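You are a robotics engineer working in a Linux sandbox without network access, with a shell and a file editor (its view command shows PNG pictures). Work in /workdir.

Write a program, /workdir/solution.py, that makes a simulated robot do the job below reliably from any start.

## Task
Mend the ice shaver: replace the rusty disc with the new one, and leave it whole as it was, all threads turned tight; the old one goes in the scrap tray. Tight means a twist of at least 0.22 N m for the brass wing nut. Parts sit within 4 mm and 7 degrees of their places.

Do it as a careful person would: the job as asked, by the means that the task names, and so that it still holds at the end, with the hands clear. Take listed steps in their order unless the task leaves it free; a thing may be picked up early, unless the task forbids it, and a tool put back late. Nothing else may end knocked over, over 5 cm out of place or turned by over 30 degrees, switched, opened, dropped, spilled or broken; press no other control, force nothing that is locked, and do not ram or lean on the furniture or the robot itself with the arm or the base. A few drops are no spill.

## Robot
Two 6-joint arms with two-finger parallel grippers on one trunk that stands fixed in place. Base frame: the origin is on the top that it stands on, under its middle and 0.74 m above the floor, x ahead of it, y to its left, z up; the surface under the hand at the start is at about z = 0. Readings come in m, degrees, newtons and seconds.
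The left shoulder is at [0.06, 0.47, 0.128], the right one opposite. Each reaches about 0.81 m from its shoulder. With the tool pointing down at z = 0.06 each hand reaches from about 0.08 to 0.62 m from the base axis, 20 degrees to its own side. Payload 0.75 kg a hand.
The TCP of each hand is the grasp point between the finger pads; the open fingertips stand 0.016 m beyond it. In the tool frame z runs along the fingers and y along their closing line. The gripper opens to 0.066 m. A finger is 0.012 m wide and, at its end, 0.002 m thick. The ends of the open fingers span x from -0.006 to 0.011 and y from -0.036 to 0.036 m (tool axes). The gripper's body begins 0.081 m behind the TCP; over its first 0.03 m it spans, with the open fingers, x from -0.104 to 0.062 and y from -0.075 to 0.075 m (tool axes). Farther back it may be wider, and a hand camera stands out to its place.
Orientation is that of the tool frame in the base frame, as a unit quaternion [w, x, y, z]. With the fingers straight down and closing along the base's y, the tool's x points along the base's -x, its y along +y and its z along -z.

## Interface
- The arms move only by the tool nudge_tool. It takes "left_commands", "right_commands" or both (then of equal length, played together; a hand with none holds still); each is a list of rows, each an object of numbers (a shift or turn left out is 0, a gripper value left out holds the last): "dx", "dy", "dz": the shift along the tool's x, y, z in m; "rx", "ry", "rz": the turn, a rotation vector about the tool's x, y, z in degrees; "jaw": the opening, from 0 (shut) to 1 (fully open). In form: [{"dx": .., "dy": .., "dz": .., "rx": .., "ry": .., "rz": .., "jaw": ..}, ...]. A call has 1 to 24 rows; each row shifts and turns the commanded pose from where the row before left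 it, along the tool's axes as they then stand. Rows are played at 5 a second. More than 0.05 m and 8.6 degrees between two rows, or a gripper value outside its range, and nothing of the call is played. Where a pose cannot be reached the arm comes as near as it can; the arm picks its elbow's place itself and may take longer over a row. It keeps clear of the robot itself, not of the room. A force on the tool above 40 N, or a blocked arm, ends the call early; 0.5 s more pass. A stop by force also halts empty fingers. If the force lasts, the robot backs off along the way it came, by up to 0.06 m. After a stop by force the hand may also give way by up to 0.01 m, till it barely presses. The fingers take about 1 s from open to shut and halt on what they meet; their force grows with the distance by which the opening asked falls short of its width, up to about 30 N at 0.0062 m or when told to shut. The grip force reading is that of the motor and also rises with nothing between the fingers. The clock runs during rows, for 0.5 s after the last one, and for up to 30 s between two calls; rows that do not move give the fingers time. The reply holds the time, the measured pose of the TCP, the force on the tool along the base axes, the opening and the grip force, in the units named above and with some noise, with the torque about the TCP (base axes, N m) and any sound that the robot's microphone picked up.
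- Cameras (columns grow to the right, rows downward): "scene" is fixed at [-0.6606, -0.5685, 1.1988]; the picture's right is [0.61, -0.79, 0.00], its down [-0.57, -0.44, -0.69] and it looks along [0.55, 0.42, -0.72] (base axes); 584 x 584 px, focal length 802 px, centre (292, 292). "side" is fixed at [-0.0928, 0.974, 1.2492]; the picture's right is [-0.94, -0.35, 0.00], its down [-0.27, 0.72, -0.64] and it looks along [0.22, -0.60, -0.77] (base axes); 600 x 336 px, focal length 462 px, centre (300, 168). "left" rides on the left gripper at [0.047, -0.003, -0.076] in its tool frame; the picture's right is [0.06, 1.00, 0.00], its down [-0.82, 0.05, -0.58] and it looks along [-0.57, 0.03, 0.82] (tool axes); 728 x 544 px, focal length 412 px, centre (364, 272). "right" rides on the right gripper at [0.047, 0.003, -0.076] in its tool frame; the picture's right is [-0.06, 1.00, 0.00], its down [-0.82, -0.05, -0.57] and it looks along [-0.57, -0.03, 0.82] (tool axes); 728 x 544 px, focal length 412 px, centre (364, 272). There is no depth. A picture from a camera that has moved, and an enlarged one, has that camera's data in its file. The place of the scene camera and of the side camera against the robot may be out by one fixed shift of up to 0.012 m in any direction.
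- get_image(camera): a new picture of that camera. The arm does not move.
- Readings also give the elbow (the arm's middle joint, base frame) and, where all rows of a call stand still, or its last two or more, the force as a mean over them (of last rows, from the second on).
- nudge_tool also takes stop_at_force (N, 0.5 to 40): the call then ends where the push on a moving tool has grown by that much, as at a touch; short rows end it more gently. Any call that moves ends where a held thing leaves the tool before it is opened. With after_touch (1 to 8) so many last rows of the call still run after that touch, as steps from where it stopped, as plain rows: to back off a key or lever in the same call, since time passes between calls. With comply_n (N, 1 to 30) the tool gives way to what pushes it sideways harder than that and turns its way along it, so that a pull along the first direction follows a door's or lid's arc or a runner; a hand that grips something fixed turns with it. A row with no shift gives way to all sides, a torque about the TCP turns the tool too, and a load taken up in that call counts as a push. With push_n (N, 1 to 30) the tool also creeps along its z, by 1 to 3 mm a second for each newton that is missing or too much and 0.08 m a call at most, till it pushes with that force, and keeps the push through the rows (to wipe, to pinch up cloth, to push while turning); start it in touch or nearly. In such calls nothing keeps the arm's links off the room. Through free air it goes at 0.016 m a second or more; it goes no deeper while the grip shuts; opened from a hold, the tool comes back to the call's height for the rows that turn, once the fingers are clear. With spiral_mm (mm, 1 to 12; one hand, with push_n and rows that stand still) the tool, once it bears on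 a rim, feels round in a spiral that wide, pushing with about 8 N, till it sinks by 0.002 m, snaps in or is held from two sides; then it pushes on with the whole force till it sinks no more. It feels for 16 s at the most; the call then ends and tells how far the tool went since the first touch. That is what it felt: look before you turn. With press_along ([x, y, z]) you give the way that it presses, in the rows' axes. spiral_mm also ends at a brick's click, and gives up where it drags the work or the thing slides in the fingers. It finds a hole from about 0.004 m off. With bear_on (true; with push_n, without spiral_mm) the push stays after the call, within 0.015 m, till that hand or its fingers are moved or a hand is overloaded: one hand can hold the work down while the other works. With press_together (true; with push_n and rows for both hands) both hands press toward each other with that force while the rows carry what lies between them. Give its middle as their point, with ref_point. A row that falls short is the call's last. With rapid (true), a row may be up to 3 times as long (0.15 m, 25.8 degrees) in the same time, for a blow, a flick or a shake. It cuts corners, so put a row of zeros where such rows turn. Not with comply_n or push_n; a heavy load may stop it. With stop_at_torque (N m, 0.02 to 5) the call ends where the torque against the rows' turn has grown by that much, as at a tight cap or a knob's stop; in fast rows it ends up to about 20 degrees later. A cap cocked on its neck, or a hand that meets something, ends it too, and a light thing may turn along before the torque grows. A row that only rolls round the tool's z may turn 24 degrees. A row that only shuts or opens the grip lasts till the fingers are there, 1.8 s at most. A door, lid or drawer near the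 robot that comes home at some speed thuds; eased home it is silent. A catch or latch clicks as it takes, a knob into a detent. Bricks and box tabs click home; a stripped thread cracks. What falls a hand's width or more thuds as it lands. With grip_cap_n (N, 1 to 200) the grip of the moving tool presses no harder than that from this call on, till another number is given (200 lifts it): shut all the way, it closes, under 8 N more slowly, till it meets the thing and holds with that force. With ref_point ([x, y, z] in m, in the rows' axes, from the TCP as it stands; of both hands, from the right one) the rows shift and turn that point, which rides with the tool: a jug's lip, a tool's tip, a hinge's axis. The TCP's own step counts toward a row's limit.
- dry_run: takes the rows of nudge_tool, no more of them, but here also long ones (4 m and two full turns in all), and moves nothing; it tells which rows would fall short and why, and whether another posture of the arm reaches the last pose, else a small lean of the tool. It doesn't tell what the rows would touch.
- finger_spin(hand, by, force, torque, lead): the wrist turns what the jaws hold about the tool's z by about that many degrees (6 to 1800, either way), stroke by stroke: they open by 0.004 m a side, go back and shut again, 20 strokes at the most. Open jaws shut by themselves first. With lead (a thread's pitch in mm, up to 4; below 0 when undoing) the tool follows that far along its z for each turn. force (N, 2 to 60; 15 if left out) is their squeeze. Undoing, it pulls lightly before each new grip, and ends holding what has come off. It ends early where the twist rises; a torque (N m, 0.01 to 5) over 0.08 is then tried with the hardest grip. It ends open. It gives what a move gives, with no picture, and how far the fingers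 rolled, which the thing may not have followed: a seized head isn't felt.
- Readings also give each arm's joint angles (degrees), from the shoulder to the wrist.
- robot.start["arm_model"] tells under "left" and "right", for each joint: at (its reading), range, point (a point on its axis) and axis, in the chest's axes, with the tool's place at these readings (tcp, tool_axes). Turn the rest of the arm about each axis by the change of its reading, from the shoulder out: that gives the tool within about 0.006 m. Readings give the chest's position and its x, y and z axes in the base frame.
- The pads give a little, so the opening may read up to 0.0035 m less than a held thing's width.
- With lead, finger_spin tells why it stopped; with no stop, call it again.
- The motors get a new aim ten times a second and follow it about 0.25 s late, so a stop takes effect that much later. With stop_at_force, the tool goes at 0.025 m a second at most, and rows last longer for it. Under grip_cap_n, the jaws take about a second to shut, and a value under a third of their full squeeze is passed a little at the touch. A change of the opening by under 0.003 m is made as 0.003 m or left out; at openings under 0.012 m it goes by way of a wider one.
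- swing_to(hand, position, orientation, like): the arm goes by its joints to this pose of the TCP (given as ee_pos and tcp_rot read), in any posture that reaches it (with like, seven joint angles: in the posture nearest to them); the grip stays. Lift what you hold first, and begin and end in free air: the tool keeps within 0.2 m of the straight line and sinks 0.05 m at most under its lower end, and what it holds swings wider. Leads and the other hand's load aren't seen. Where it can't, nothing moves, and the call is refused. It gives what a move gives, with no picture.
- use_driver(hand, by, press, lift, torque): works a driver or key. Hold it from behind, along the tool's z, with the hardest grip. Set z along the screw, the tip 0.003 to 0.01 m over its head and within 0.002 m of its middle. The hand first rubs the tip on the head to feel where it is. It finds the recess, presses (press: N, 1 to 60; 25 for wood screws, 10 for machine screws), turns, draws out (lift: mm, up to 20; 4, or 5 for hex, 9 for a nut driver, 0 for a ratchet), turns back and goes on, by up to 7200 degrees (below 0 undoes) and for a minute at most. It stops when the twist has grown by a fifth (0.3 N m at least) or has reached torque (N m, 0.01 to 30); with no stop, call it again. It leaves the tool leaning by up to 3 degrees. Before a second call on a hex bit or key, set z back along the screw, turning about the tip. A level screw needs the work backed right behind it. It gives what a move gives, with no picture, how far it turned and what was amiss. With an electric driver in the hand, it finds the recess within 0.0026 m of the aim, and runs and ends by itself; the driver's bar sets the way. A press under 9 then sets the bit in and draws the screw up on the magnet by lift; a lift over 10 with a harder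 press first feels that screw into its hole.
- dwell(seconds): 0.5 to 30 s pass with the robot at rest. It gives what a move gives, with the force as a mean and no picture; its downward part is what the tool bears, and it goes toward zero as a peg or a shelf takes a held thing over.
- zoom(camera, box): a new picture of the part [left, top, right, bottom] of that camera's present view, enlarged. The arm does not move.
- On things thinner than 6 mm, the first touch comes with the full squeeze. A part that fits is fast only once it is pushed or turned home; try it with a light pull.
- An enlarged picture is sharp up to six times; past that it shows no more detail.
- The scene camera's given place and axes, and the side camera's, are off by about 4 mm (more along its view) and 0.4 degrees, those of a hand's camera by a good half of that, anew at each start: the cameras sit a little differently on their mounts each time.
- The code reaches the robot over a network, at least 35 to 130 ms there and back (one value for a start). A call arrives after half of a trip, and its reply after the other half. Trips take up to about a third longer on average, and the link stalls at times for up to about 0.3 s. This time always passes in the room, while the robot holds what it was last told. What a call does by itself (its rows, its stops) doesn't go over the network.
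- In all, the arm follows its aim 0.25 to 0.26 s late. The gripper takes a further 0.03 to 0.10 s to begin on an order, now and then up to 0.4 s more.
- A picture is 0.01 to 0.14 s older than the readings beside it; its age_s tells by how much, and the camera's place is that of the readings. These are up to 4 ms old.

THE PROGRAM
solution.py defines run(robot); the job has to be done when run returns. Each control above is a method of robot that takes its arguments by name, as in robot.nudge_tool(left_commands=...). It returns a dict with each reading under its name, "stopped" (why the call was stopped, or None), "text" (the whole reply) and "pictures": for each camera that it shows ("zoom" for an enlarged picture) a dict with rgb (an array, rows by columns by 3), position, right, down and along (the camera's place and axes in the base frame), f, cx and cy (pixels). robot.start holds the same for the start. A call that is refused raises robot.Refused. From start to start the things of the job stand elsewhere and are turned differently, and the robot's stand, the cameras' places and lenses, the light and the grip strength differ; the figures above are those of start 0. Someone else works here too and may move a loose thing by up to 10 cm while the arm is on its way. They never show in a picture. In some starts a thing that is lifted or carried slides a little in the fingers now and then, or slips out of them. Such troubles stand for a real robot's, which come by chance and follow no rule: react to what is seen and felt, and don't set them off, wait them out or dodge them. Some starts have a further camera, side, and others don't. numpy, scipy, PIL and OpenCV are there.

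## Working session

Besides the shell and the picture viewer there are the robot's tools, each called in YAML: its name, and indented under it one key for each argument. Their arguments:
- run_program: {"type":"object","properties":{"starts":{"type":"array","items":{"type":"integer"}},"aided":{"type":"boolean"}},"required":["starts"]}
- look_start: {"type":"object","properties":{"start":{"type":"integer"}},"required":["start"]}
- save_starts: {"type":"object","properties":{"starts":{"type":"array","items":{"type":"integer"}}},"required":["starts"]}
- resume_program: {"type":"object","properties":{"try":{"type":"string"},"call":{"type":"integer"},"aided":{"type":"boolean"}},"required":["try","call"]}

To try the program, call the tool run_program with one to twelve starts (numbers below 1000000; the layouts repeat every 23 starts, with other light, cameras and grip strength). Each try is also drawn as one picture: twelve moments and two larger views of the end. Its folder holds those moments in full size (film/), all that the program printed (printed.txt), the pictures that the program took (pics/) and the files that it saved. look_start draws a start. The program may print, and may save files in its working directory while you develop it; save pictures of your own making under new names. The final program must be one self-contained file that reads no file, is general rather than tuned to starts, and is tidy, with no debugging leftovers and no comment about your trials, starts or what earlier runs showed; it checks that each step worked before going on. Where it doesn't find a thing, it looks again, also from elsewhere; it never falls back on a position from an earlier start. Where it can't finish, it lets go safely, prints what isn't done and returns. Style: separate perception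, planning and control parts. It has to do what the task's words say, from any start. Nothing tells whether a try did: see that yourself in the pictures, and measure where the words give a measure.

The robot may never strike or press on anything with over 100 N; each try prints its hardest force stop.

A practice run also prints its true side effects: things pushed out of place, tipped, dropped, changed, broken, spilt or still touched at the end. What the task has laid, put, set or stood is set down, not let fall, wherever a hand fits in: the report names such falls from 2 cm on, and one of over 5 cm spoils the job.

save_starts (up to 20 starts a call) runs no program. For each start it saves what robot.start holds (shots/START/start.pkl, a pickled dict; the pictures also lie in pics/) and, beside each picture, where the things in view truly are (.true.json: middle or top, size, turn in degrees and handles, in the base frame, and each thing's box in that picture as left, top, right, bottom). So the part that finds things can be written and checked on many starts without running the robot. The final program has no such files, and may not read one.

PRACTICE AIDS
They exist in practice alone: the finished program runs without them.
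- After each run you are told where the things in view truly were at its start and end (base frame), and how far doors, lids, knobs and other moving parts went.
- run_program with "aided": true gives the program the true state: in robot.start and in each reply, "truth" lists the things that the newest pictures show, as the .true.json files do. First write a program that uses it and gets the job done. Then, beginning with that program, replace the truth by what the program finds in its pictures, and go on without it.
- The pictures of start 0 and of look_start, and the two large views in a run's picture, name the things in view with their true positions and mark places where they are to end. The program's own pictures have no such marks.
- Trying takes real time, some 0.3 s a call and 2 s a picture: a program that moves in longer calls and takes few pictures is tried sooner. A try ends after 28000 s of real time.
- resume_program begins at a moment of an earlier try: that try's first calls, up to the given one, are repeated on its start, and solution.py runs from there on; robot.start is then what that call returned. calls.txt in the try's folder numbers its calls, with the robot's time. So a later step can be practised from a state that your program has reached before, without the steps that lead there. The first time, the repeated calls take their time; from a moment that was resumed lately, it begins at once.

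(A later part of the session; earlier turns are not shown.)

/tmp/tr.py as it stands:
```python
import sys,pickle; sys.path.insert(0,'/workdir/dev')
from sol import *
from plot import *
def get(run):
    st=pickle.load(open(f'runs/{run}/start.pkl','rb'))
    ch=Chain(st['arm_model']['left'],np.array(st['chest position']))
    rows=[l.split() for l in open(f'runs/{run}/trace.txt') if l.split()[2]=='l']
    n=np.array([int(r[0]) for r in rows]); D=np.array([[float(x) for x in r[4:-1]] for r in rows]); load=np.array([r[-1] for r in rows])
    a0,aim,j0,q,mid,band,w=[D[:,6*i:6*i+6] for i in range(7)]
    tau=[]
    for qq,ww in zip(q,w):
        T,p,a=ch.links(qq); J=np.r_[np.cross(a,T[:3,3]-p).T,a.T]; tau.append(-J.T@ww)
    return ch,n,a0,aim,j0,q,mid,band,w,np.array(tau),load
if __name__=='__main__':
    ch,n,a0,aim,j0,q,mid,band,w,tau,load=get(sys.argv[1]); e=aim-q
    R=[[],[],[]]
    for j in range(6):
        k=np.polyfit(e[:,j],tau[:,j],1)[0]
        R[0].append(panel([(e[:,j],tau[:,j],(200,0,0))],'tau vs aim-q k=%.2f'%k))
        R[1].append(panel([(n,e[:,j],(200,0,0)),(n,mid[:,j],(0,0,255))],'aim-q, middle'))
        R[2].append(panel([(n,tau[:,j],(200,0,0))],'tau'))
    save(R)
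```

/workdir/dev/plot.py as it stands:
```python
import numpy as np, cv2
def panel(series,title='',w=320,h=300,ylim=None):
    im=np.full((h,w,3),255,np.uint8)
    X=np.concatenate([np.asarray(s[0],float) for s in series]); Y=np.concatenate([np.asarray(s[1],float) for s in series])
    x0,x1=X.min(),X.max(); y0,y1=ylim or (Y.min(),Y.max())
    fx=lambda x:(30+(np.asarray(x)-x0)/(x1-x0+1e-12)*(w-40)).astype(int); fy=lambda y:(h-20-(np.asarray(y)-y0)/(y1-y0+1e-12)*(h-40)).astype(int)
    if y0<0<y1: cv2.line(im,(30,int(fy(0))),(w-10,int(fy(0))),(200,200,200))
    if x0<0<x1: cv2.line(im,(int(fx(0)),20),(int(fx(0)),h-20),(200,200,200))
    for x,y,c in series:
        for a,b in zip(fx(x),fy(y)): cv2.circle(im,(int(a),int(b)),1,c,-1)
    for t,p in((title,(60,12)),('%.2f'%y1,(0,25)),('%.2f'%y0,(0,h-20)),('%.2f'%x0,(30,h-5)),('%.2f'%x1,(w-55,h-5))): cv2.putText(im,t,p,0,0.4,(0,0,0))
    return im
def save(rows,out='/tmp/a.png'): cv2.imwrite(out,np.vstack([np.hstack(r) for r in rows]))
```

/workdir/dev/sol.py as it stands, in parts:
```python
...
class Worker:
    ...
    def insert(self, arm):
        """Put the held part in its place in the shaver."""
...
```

View /tmp/a.png

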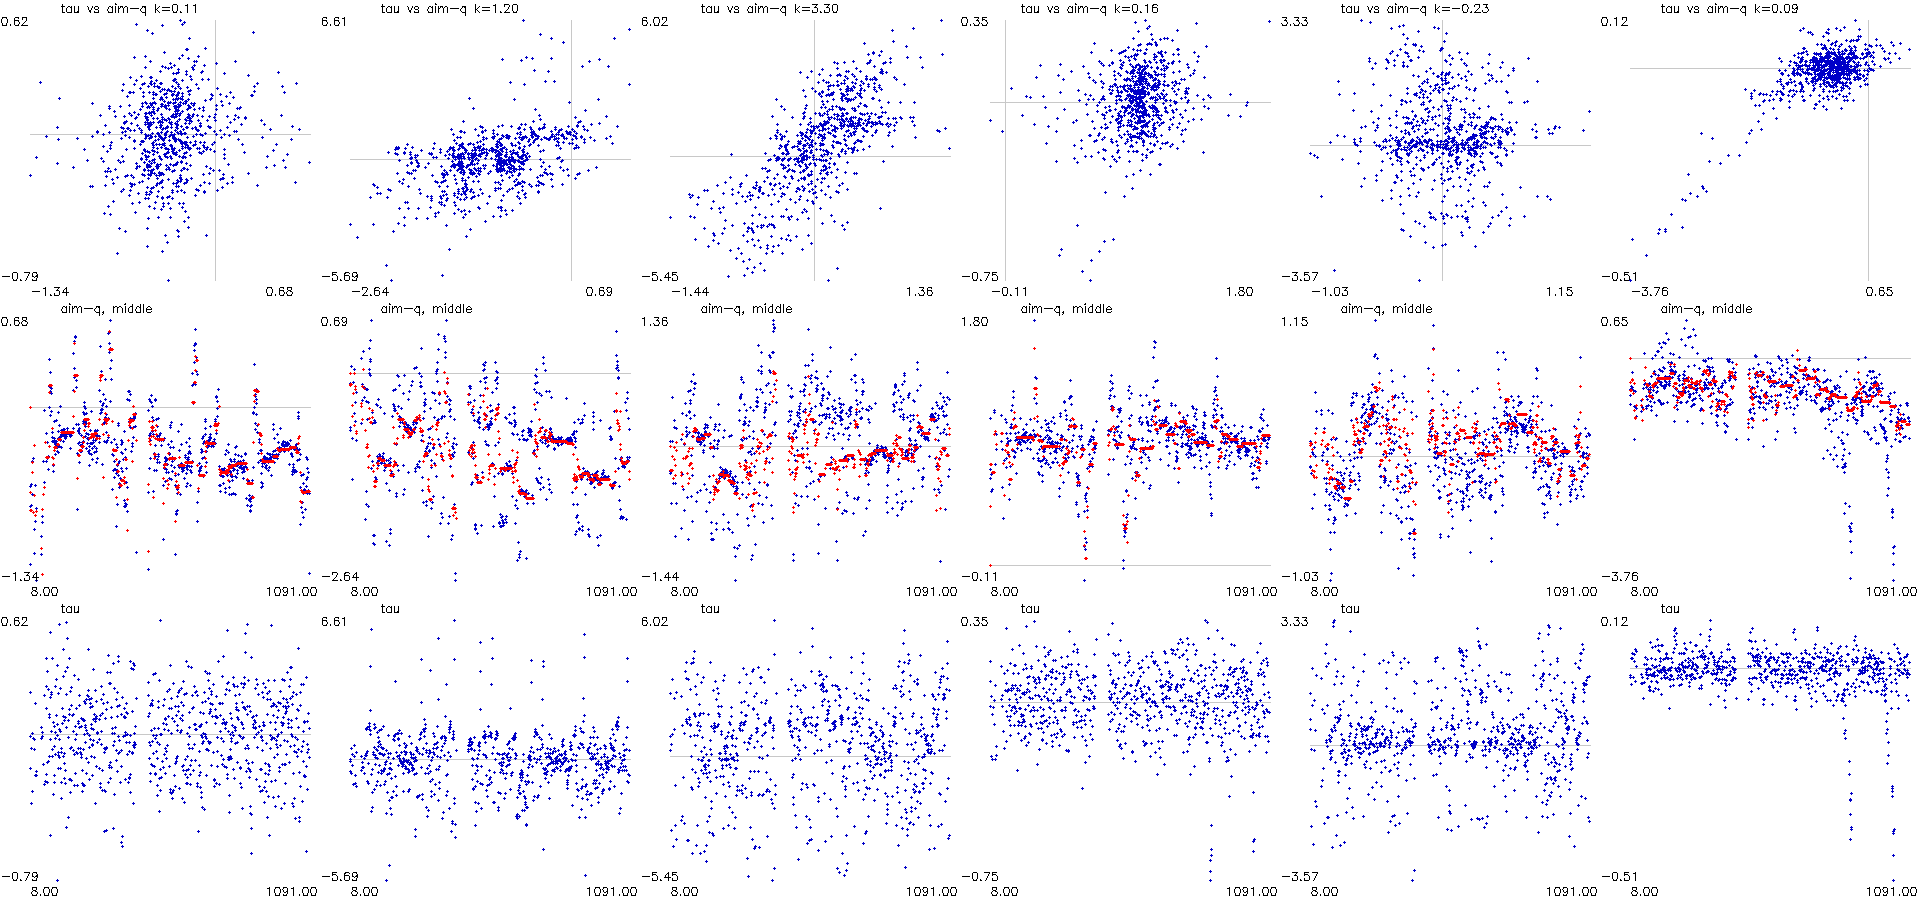

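```bash
cd /workdir && cat > /tmp/t2.py <<'EOF'
import sys; sys.path.insert(0,'/tmp')
from tr import *
np.set_printoptions(precision=2,suppress=True,linewidth=200,floatmode='fixed',sign=' ')
for run,c in (('023_start10',503),('023_start11',743),('023_start12',190),('023_start6',369)):
    ch,n,a0,aim,j0,q,mid,band,w,tau,load=get(run)
    i=np.searchsorted(n,c)
    print(run)
    for k in list(range(i-2,min(len(n),i+10)))+([i+14,i+18,i+24] if i+24<len(n) else []): print(n[k],'aim-q',aim[k]-q[k],'mid',mid[k],'dq',q[k]-j0[k])
EOF
python3 /tmp/t2.py; grep -n "out of reach" -r runs/023_start6/calls.txt | head -2
```

```text
023_start10
501 aim-q [ 0.23  0.65 -1.80 -0.48  1.20  0.58] mid [ 0.17  0.11 -1.19 -0.34  0.88  0.22] dq [-0.06  0.30  0.07 -0.02  0.01 -0.13]
502 aim-q [ 0.27  0.14 -1.21 -0.42  0.96  0.55] mid [ 0.17  0.14 -1.25 -0.36  0.96  0.33] dq [-0.10  0.01 -0.03  0.05  0.00 -0.22]
503 aim-q [ 0.00  0.00  0.00  0.00  0.00  0.00] mid [ 0.17  0.14 -1.25 -0.36  0.96  0.33] dq [ 0.18 -8.09 -5.10 -0.27 12.96  0.66]
504 aim-q [-0.05  0.05 -0.59 -0.05  0.28 -0.11] mid [ 0.17  0.14 -1.25 -0.36  0.96  0.33] dq [ 0.23  0.09 -0.66 -0.32  0.68  0.44]
505 aim-q [-0.14 -0.08 -0.23 -0.02  0.06 -0.21] mid [ 0.17  0.14 -1.25 -0.36  0.96  0.33] dq [ 0.31  0.22 -1.01 -0.34  0.89  0.54]
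506 aim-q [ 0.05 -0.51 -0.60 -0.15  0.39  0.13] mid [ 0.17  0.14 -1.25 -0.36  0.96  0.33] dq [ 0.12 -0.95 -2.38 -0.20  3.13  0.16]
507 aim-q [-0.15 -0.33 -0.61 -0.03  0.27  0.03] mid [ 0.17  0.14 -1.25 -0.36  0.96  0.33] dq [-0.05 -1.21 -1.30 -0.01  2.46 -0.11]
508 aim-q [-0.16 -0.37 -0.74  0.01  0.39  0.09] mid [ 0.17  0.14 -1.25 -0.36  0.96  0.33] dq [ 0.00 -0.89 -1.23 -0.03  2.16 -0.08]
509 aim-q [ 0.02 -0.33 -0.72 -0.02  0.30  0.45] mid [ 0.17  0.14 -1.25 -0.36  0.96  0.33] dq [-0.18 -0.87 -1.43  0.04  2.33 -0.40]
510 aim-q [ 0.09  0.11 -0.48 -0.12  0.12  0.05] mid [ 0.17  0.14 -1.25 -0.36  0.96  0.33] dq [ 0.08  0.03 -0.77 -0.24  0.84  0.27]
511 aim-q [-0.09  0.16  0.43 -0.00 -0.18 -0.15] mid [ 0.17  0.14 -1.25 -0.36  0.96  0.33] dq [-0.56  0.19  0.62  0.90 -0.02 -0.37]
512 aim-q [-0.12  0.22  0.42  0.13 -0.16 -0.35] mid [ 0.16 -0.01 -0.83 -0.21  0.62  0.15] dq [ 0.25  0.33  1.78  0.02 -2.29  0.02]
519 aim-q [ 0.12  0.31  0.40 -0.08 -0.14  0.04] mid [-0.19 -0.04 -0.33  0.18  0.14 -0.01] dq [ 0.32  0.94  0.72 -0.01 -1.97  0.33]
523 aim-q [ 0.15 -0.47  0.46  0.21 -0.32  0.18] mid [-0.20 -0.22 -0.21  0.20  0.13 -0.11] dq [ 0.18 -0.32  0.67 -0.03 -0.38  0.08]
532 aim-q [-0.49 -0.20  0.46  0.64 -0.66 -0.56] mid [-0.65 -0.52 -0.28  0.42 -0.24 -0.31] dq [-0.14  0.64  1.95  0.03 -2.66 -0.10]
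023_start11
740 aim-q [-0.09 -1.59 -1.15 -0.61  2.08  0.50] mid [-0.10 -1.59  0.07 -0.27  1.61  0.62] dq [-0.03 -8.47 -4.08 -0.02 12.62  0.31]
742 aim-q [-0.39 -1.08 -1.24 -0.57  1.87  0.21] mid [-0.10 -1.15 -0.60 -0.33  1.79  0.46] dq [  0.27  -7.82 -10.29  -0.10  17.90   0.46]
743 aim-q [ 0.00  0.00  0.00  0.00  0.00  0.00] mid [-0.10 -0.65 -0.78 -0.30  1.65  0.20] dq [ 0.08  0.01 -0.20 -0.09  0.17  0.14]
744 aim-q [-0.02 -0.28 -0.62 -0.18  0.27  0.12] mid [-0.10 -0.65 -0.78 -0.30  1.65  0.20] dq [-0.08 -0.37 -0.16 -0.12  1.37  0.08]
745 aim-q [-0.09 -0.26 -0.67 -0.21  0.52  0.04] mid [-0.10 -0.65 -0.78 -0.30  1.65  0.20] dq [-0.01 -0.39 -0.12 -0.09  1.12  0.15]
746 aim-q [-0.01 -0.17 -0.61 -0.25  0.51  0.13] mid [-0.10 -0.65 -0.78 -0.30  1.65  0.20] dq [-0.09 -0.47 -0.17 -0.06  1.13  0.06]
747 aim-q [-0.14  0.18  0.18 -0.09  0.00  0.00] mid [-0.10 -0.65 -0.78 -0.30  1.65  0.20] dq [ 0.22  1.68  5.61 -0.53 -9.19 -0.03]
748 aim-q [-0.15  0.33  0.30  0.18 -0.25  0.08] mid [-0.25 -0.39 -0.33  0.11  0.46  0.09] dq [-0.40  0.75  1.38  0.68 -2.62 -0.19]
750 aim-q [ 0.01  0.25  0.51  0.01 -0.28  0.14] mid [-0.05 -0.22 -0.16 -0.06  0.08  0.14] dq [  0.77   6.92   5.95  -0.48 -12.86   1.81]
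751 aim-q [-0.23  0.25  0.44  0.31 -0.17 -0.10] mid [-0.11 -0.26  0.05  0.23 -0.01  0.09] dq [-0.10  1.25  1.18  0.54 -2.39  0.07]
753 aim-q [-0.21  0.32  0.36 -0.12 -0.11 -0.17] mid [-0.11 -0.26  0.03  0.16  0.04  0.04] dq [-0.09  0.62  0.29 -0.03 -0.71 -0.07]
754 aim-q [ 0.11  0.34  0.53 -0.28 -0.37 -0.04] mid [-0.09 -0.22 -0.03  0.15  0.10 -0.03] dq [ 0.00  1.51  0.44  0.06 -1.62 -0.25]
759 aim-q [-0.00 -0.63  0.65  0.14 -0.62 -0.17] mid [ 0.02 -0.24  0.09  0.15  0.02  0.24] dq [ 0.02 -0.18  0.18  0.01 -0.01  0.59]
764 aim-q [-0.16 -0.79 -0.60 -0.13  0.16 -0.06] mid [ 0.02  0.05 -0.43  0.10  0.17  0.19] dq [  0.15  -6.96 -10.82  -0.08  18.14   0.43]
774 aim-q [-0.30 -1.80  0.02  0.73 -0.42 -0.37] mid [-0.30 -1.19 -0.31  0.40 -0.33 -0.23] dq [-0.14 -0.13  0.61  0.01 -0.66 -0.16]
023_start12
185 aim-q [-0.28 -0.33  0.13  0.33 -0.22 -0.31] mid [-0.30 -0.96  0.28  0.51 -0.02 -0.33] dq [-0.02  0.19 -2.74  0.18  2.81 -0.00]
189 aim-q [-0.30 -0.25 -0.06  0.50  0.02 -0.45] mid [-0.30 -1.01  0.50  0.51 -0.30 -0.33] dq [ 0.00  0.10 -1.77  0.01  1.65  0.13]
190 aim-q [ 0.00  0.00  0.00  0.00  0.00  0.00] mid [-0.30 -1.00  0.47  0.51 -0.28 -0.33] dq [  5.15  -4.83   9.91  -0.68  -4.88 -25.36]
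191 aim-q [-0.28 -0.87  0.11  0.33 -0.02 -0.26] mid [-0.30 -1.00  0.47  0.51 -0.28 -0.33] dq [-0.02 -0.13  0.37  0.18 -0.25 -0.07]
192 aim-q [-0.28 -0.81  0.27  0.32 -0.22 -0.26] mid [-0.30 -1.00  0.47  0.51 -0.28 -0.33] dq [-0.02 -0.19  0.21  0.19 -0.06 -0.07]
193 aim-q [-0.30 -0.97 -0.26  0.40  0.14 -0.33] mid [-0.30 -1.00  0.47  0.51 -0.28 -0.33] dq [-0.00 -0.04 -1.29  0.11  1.38  0.01]
194 aim-q [-0.11 -0.21 -0.20  0.03  0.04 -0.26] mid [-0.30 -1.00  0.47  0.51 -0.28 -0.33] dq [-0.19  0.02 -1.64  0.17  1.64 -0.06]
195 aim-q [ 0.09 -0.10 -0.27  0.01  0.09 -0.10] mid [-0.30 -1.00  0.47  0.51 -0.28 -0.33] dq [-0.01 -0.03 -1.56  0.02  1.51  0.07]
196 aim-q [ 0.12  0.05 -0.46 -0.08  0.20 -0.16] mid [-0.30 -1.00  0.47  0.51 -0.28 -0.33] dq [-0.03 -0.03 -1.52  0.09  1.48 -0.16]
197 aim-q [ 0.12  0.24 -0.46 -0.14  0.16  0.09] mid [-0.30 -1.00  0.47  0.51 -0.28 -0.33] dq [ 0.00 -0.01 -1.79  0.06  1.64 -0.02]
198 aim-q [-0.11 -0.78  0.14 -0.01 -0.04 -0.11] mid [-0.30 -1.00  0.47  0.51 -0.28 -0.33] dq [-0.19 -0.22  0.33  0.52 -0.23 -0.23]
200 aim-q [-0.08  0.58 -0.38 -0.21 -0.17 -0.33] mid [-0.30 -1.00  0.47  0.51 -0.28 -0.33] dq [  -5.00    4.72   -2.51   -0.77   -2.79 -108.96]
207 aim-q [ 0.08  0.46 -0.42 -0.30  0.21  0.06] mid [ 0.05 -0.29  0.18  0.07  0.05 -0.14] dq [-0.05  0.51 -2.79  0.06  2.23  0.15]
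220 aim-q [ 1.32 -0.02 -0.42 -0.95  0.10  1.39] mid [ 0.26  0.27 -0.47 -0.14  0.26  0.04] dq [-46.02  -0.80   0.31   0.51  -0.04  58.83]
244 aim-q [ 1.00 -0.19 -1.67 -0.63  0.49  0.51] mid [ 0.90 -0.28 -1.52 -0.77  0.41  0.49] dq [-0.11 -0.09  0.15 -0.14 -0.08 -0.03]
023_start6
367 aim-q [ 1.04  3.42  2.33  1.34 -6.09 -1.05] mid [ 0.76  2.12  2.14  0.96 -5.21 -0.60] dq [ 0.03  1.75  0.48 -0.02 -2.29  0.00]
368 aim-q [ 1.12  3.11  1.49  0.84 -5.86 -0.19] mid [ 0.83  2.54  2.03  1.07 -5.42 -0.75] dq [-0.25  1.05  0.01  0.69 -0.69 -1.37]
369 aim-q [ 0.00  0.00  0.00  0.00  0.00  0.00] mid [ 0.83  2.54  2.03  1.07 -5.42 -0.75] dq [ 0.05  0.03 -0.07 -0.02 -0.20 -0.03]
370 aim-q [ 0.00  0.00  0.00  0.00  0.00  0.00] mid [ 0.83  2.54  2.03  1.07 -5.42 -0.75] dq [ 0.01  0.02 -0.02  0.00 -0.02  0.00]
371 aim-q [ 0.00  0.00  0.00  0.00  0.00  0.00] mid [ 0.83  2.54  2.03  1.07 -5.42 -0.75] dq [-0.03 -0.00  0.00  0.02 -0.02 -0.02]
372 aim-q [ 0.00  0.00  0.00  0.00  0.00  0.00] mid [ 0.83  2.54  2.03  1.07 -5.42 -0.75] dq [ 0.04  0.41 -0.04  0.00  0.08  0.02]
373 aim-q [ 0.00  0.00  0.00  0.00  0.00  0.00] mid [ 0.83  2.54  2.03  1.07 -5.42 -0.75] dq [-0.01  0.01 -0.03 -0.00 -0.00 -0.00]
374 aim-q [ 0.00  0.00  0.00  0.00  0.00  0.00] mid [ 0.83  2.54  2.03  1.07 -5.42 -0.75] dq [-0.01 -0.05  0.01  0.02 -0.03 -0.01]
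375 aim-q [ 0.00  0.00  0.00  0.00  0.00  0.00] mid [ 0.83  2.54  2.03  1.07 -5.42 -0.75] dq [ 0.01  0.02 -0.04  0.00  0.03  0.00]
376 aim-q [ 0.00  0.00  0.00  0.00  0.00  0.00] mid [ 0.83  2.54  2.03  1.07 -5.42 -0.75] dq [ 0.00 -0.00 -0.02  0.00  0.01  0.00]
377 aim-q [ 0.00  0.00  0.00  0.00  0.00  0.00] mid [ 0.83  2.54  2.03  1.07 -5.42 -0.75] dq [-0.01  0.03 -0.08 -0.01 -0.02 -0.00]
378 aim-q [ 0.00  0.00  0.00  0.00  0.00  0.00] mid [ 0.83  2.54  2.03  1.07 -5.42 -0.75] dq [-0.01  0.04 -0.03 -0.01  0.01 -0.00]
```

```bash
cd /workdir && ./lg 023_start4 672 692 300; echo; ./lg 023_start7 560 670 250 | grep -v "settle\|feel_to"; echo; ./lg 023_start9 318 340 250
```

```text
  [ 675   917] travel l (22.5 190.3 109.9 h-179.8 t0.1) 3 calls miss [-0.9 -0.3  0.0 -0.1 -0.3 -0.1] 0.2s
  [ 676   917] locate l cross bar True (25.9 190.2 1.2 y-89.8 t0.2) true(25 191 0 y-90 t0) err(0.8 -0.7 1.2 y0) | bar 0.81/208 0.1s
  [ 678   920] travel l (22.8 190.3 50.7 h-179.8 t0.2) 2 calls miss [-0.2 -0.7  0.7 -0.1  0.3  0.3] 0.1s
  [ 679   920] locate l cross bar True (-37.6 231.9 0.3 y-89.6 t0.3) true(-38 233 0 y-90 t0) err(0.4 -1.0 0.4 y0) | 0.05 0.95 0.96 0.26 0.20 0.33 0.30 0.29 0.28 0.30 0.30 0.28 0.23 0.31 /233 0.8s
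    no room to grip the cross bar
  [ 685   926] feel_to True (23.0 190.1 91.1 h179.8 t1.0) F[ 0.5 -1.2 -4.9] lagz [-1.5 -1.5 -1.1 -1.5 -1.6] Fz [-6.4 -5.7 -6.5 -6.6 -4.9] xy [-0.2  0.8]
    no room to grip the cross bar
    no room to grip the cross bar
    no room to grip the cross bar
    no room to grip the cross bar
NOT DONE

  [ 564   816] travel l (372.1 19.7 138.7 h105.0 t0.1) 4 calls miss [ 0.7 -0.3  4.3 -0.3 -0.6 -0.1] 0.2s
  [ 565   816] locate l ice drum True (419.7 29.1 -0.9 y180.0 t0.1) true(420 29 0 y-180 t0) err(-0.3 0.2 -1.0 y-0) | drum 0.96/125 0.2s
  [ 567   819] travel l (372.3 19.6 79.0 h105.0 t0.1) 2 calls miss [-0.3  0.6 -2.2  0.1  0.1  0.2] 0.1s
  [ 568   819] locate l ice drum True (419.8 28.9 -0.9 y-180.0 t0.1) true(420 29 0 y-180 t0) err(-0.3 -0.1 -1.0 y0) | drum 0.93/122 0.2s
  [ 584   833] jaws 3.2 (373.6 20.4 49.5 h105.1 t0.3) F[ 5.1 -4.2  0.5]
    the fingers did not close on the ice drum as they should
  [ 594   844] travel l (372.4 19.3 139.1 h105.0 t0.1) 2 calls miss [-0.1  0.1  0.5  0.1 -0.2 -0.3] 0.1s
  [ 595   844] locate l ice drum True (420.6 29.2 -1.1 y-180.0 t0.1) true(421 29 0 y-180 t0) err(-0.4 0.2 -1.2 y0) | drum 0.95/125 0.2s
  [ 597   847] travel l (373.2 19.6 78.8 h105.0 t0.1) 2 calls miss [ 0.6  0.3 -0.8 -0.0  0.0  0.2] 0.1s
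  [ 598   847] locate l ice drum True (421.0 29.2 -0.8 y-180.0 t0.1) true(421 29 0 y-180 t0) err(-0.0 0.2 -0.9 y0) | drum 0.93/111 0.2s
  [ 604   853] jaws 3.2 (373.2 20.1 49.8 h104.8 t0.5) F[-0.8  1.5  0.7]
    the fingers did not close on the ice drum as they should
  [ 613   862] travel l (373.6 19.6 139.1 h105.0 t0.1) 2 calls miss [-0.6  0.9  3.0 -0.2 -0.1  0.2] 0.1s
  [ 614   862] locate l ice drum True (420.9 29.0 -1.0 y-180.0 t0.1) true(421 29 0 y-180 t0) err(-0.2 0.0 -1.1 y0) | drum 0.95/129 0.2s
  [ 616   866] travel l (373.4 19.4 78.9 h105.0 t0.1) 2 calls miss [ 0.0  0.9  0.0  0.1  0.1 -0.0] 0.1s
  [ 617   866] locate l ice drum True (420.9 28.8 -0.7 y-179.9 t0.1) true(421 29 0 y-180 t0) err(-0.2 -0.2 -0.8 y0) | drum 0.94/115 0.2s
  [ 626   874] jaws 3.2 (373.0 19.7 49.0 h105.1 t0.2) F[-0.7  1.0  0.3]
    the fingers did not close on the ice drum as they should
  [ 636   884] travel l (373.5 19.2 139.2 h105.1 t0.1) 2 calls miss [ 0.2 -0.7  3.3 -0.3 -0.3 -0.0] 0.1s
  [ 637   884] locate l ice drum True (420.2 28.6 -1.3 y-179.9 t0.2) true(420 28 0 y179 t0) err(0.1 0.6 -1.4 y1) | drum 0.97/125 0.2s
  [ 639   888] travel l (372.7 18.9 78.5 h105.1 t0.2) 2 calls miss [-0.7  0.4 -2.9  0.3  0.0 -0.2] 0.1s
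  [ 640   888] locate l ice drum True (420.5 28.4 -1.0 y-179.9 t0.1) true(420 28 0 y179 t0) err(0.4 0.4 -1.1 y1) | drum 0.94/120 0.1s
  [ 647   894] jaws 3.2 (372.5 19.2 48.1 h105.1 t0.2) F[-8.2  7.4 -0.6]
    the fingers did not close on the ice drum as they should
  [ 656   904] travel l (373.1 18.7 139.0 h105.1 t0.1) 2 calls miss [-1.5 -0.9  0.5  0.2  0.1 -0.3] 0.1s
  [ 657   904] locate l ice drum True (419.9 27.8 -1.2 y-179.9 t0.2) true(420 28 0 y179 t0) err(-0.2 -0.2 -1.3 y1) | drum 0.95/122 0.2s
  [ 659   907] travel l (372.5 18.1 78.7 h105.1 t0.2) 2 calls miss [-0.4  0.3  0.8 -0.2 -0.1  0.0] 0.1s
  [ 660   907] locate l ice drum True (419.8 27.8 -0.8 y-179.8 t0.1) true(420 28 0 y179 t0) err(-0.3 -0.2 -0.9 y1) | drum 0.94/116 0.2s
  [ 670   916] jaws 2.8 (372.7 16.8 48.6 h105.1 t0.2) F[ 8.3 -5.8  0.3]

  [ 321   474] travel l (91.9 149.0 62.3 h-90.0 t0.8) 5 calls miss [-1.9  0.1  0.2  0.4 -0.1  0.0] 0.3s
  [ 322   474] check_load l left wing nut True (88.5 151.2 49.0 y-37.6 t5.3) true(94 149 42 y-21 t1) err(-5.2 3.2 7.1 y-17) grip (6.0 0.3 13.0 h-52.4 t5.3) | 0.50 0.44 0.48 0.40 0.52 /85 0.4s
  [ 324   477] settle 1 [-0.1 -0.7 -1.1 -0.3  0.1  0.1]
  [ 326   478] feel_to False (92.4 150.2 19.4 h-65.3 t5.3) F[-0.2  1.6 16.2] lagz [-1.5 -3.5] Fz [ 12.6  16.2] xy [ 0.0 -1.3]
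    the left wing nut did not touch down where it should
  [ 332   483] feel_to True (89.7 149.4 58.5 h-65.2 t5.7) F[ 0.7 -0.6 -7.1] lagz [-0.7 -0.4  0.1  0.8  1.0] Fz [-7.2 -7.2 -6.3 -6.7 -7.1] xy [ 1.3  1.6]
  [ 333   483] check_load l left wing nut True (86.3 149.0 40.6 y1.8 t2.6) true(89 150 39 y3 t0) err(-3.0 -0.5 0.8 y-1) grip (3.9 -0.5 17.8 h-67.1 t8.3) | 0.47 0.51 0.52 0.54 0.51 /98 0.4s
  [ 333   483] parking (74.5 150.0 -1.7 y7.1 t0.0) 0.1s
  [ 335   487] travel l (78.4 150.0 66.1 h-60.0 t8.3) 2 calls miss [ 1.7  2.4 -0.1  0.2 -0.2  0.1] 0.1s
  [ 336   487] check_load l left wing nut True (72.5 147.0 49.1 y7.4 t1.2) true(76 149 46 y8 t3) err(-3.3 -1.9 2.3 y-1) grip (4.0 -0.1 17.2 h-67.5 t8.7) | lnut 0.51/98 0.2s
  [ 338   489] settle 1 [-0.7  1.7 -1.2  0.1  0.1 -0.1]
```

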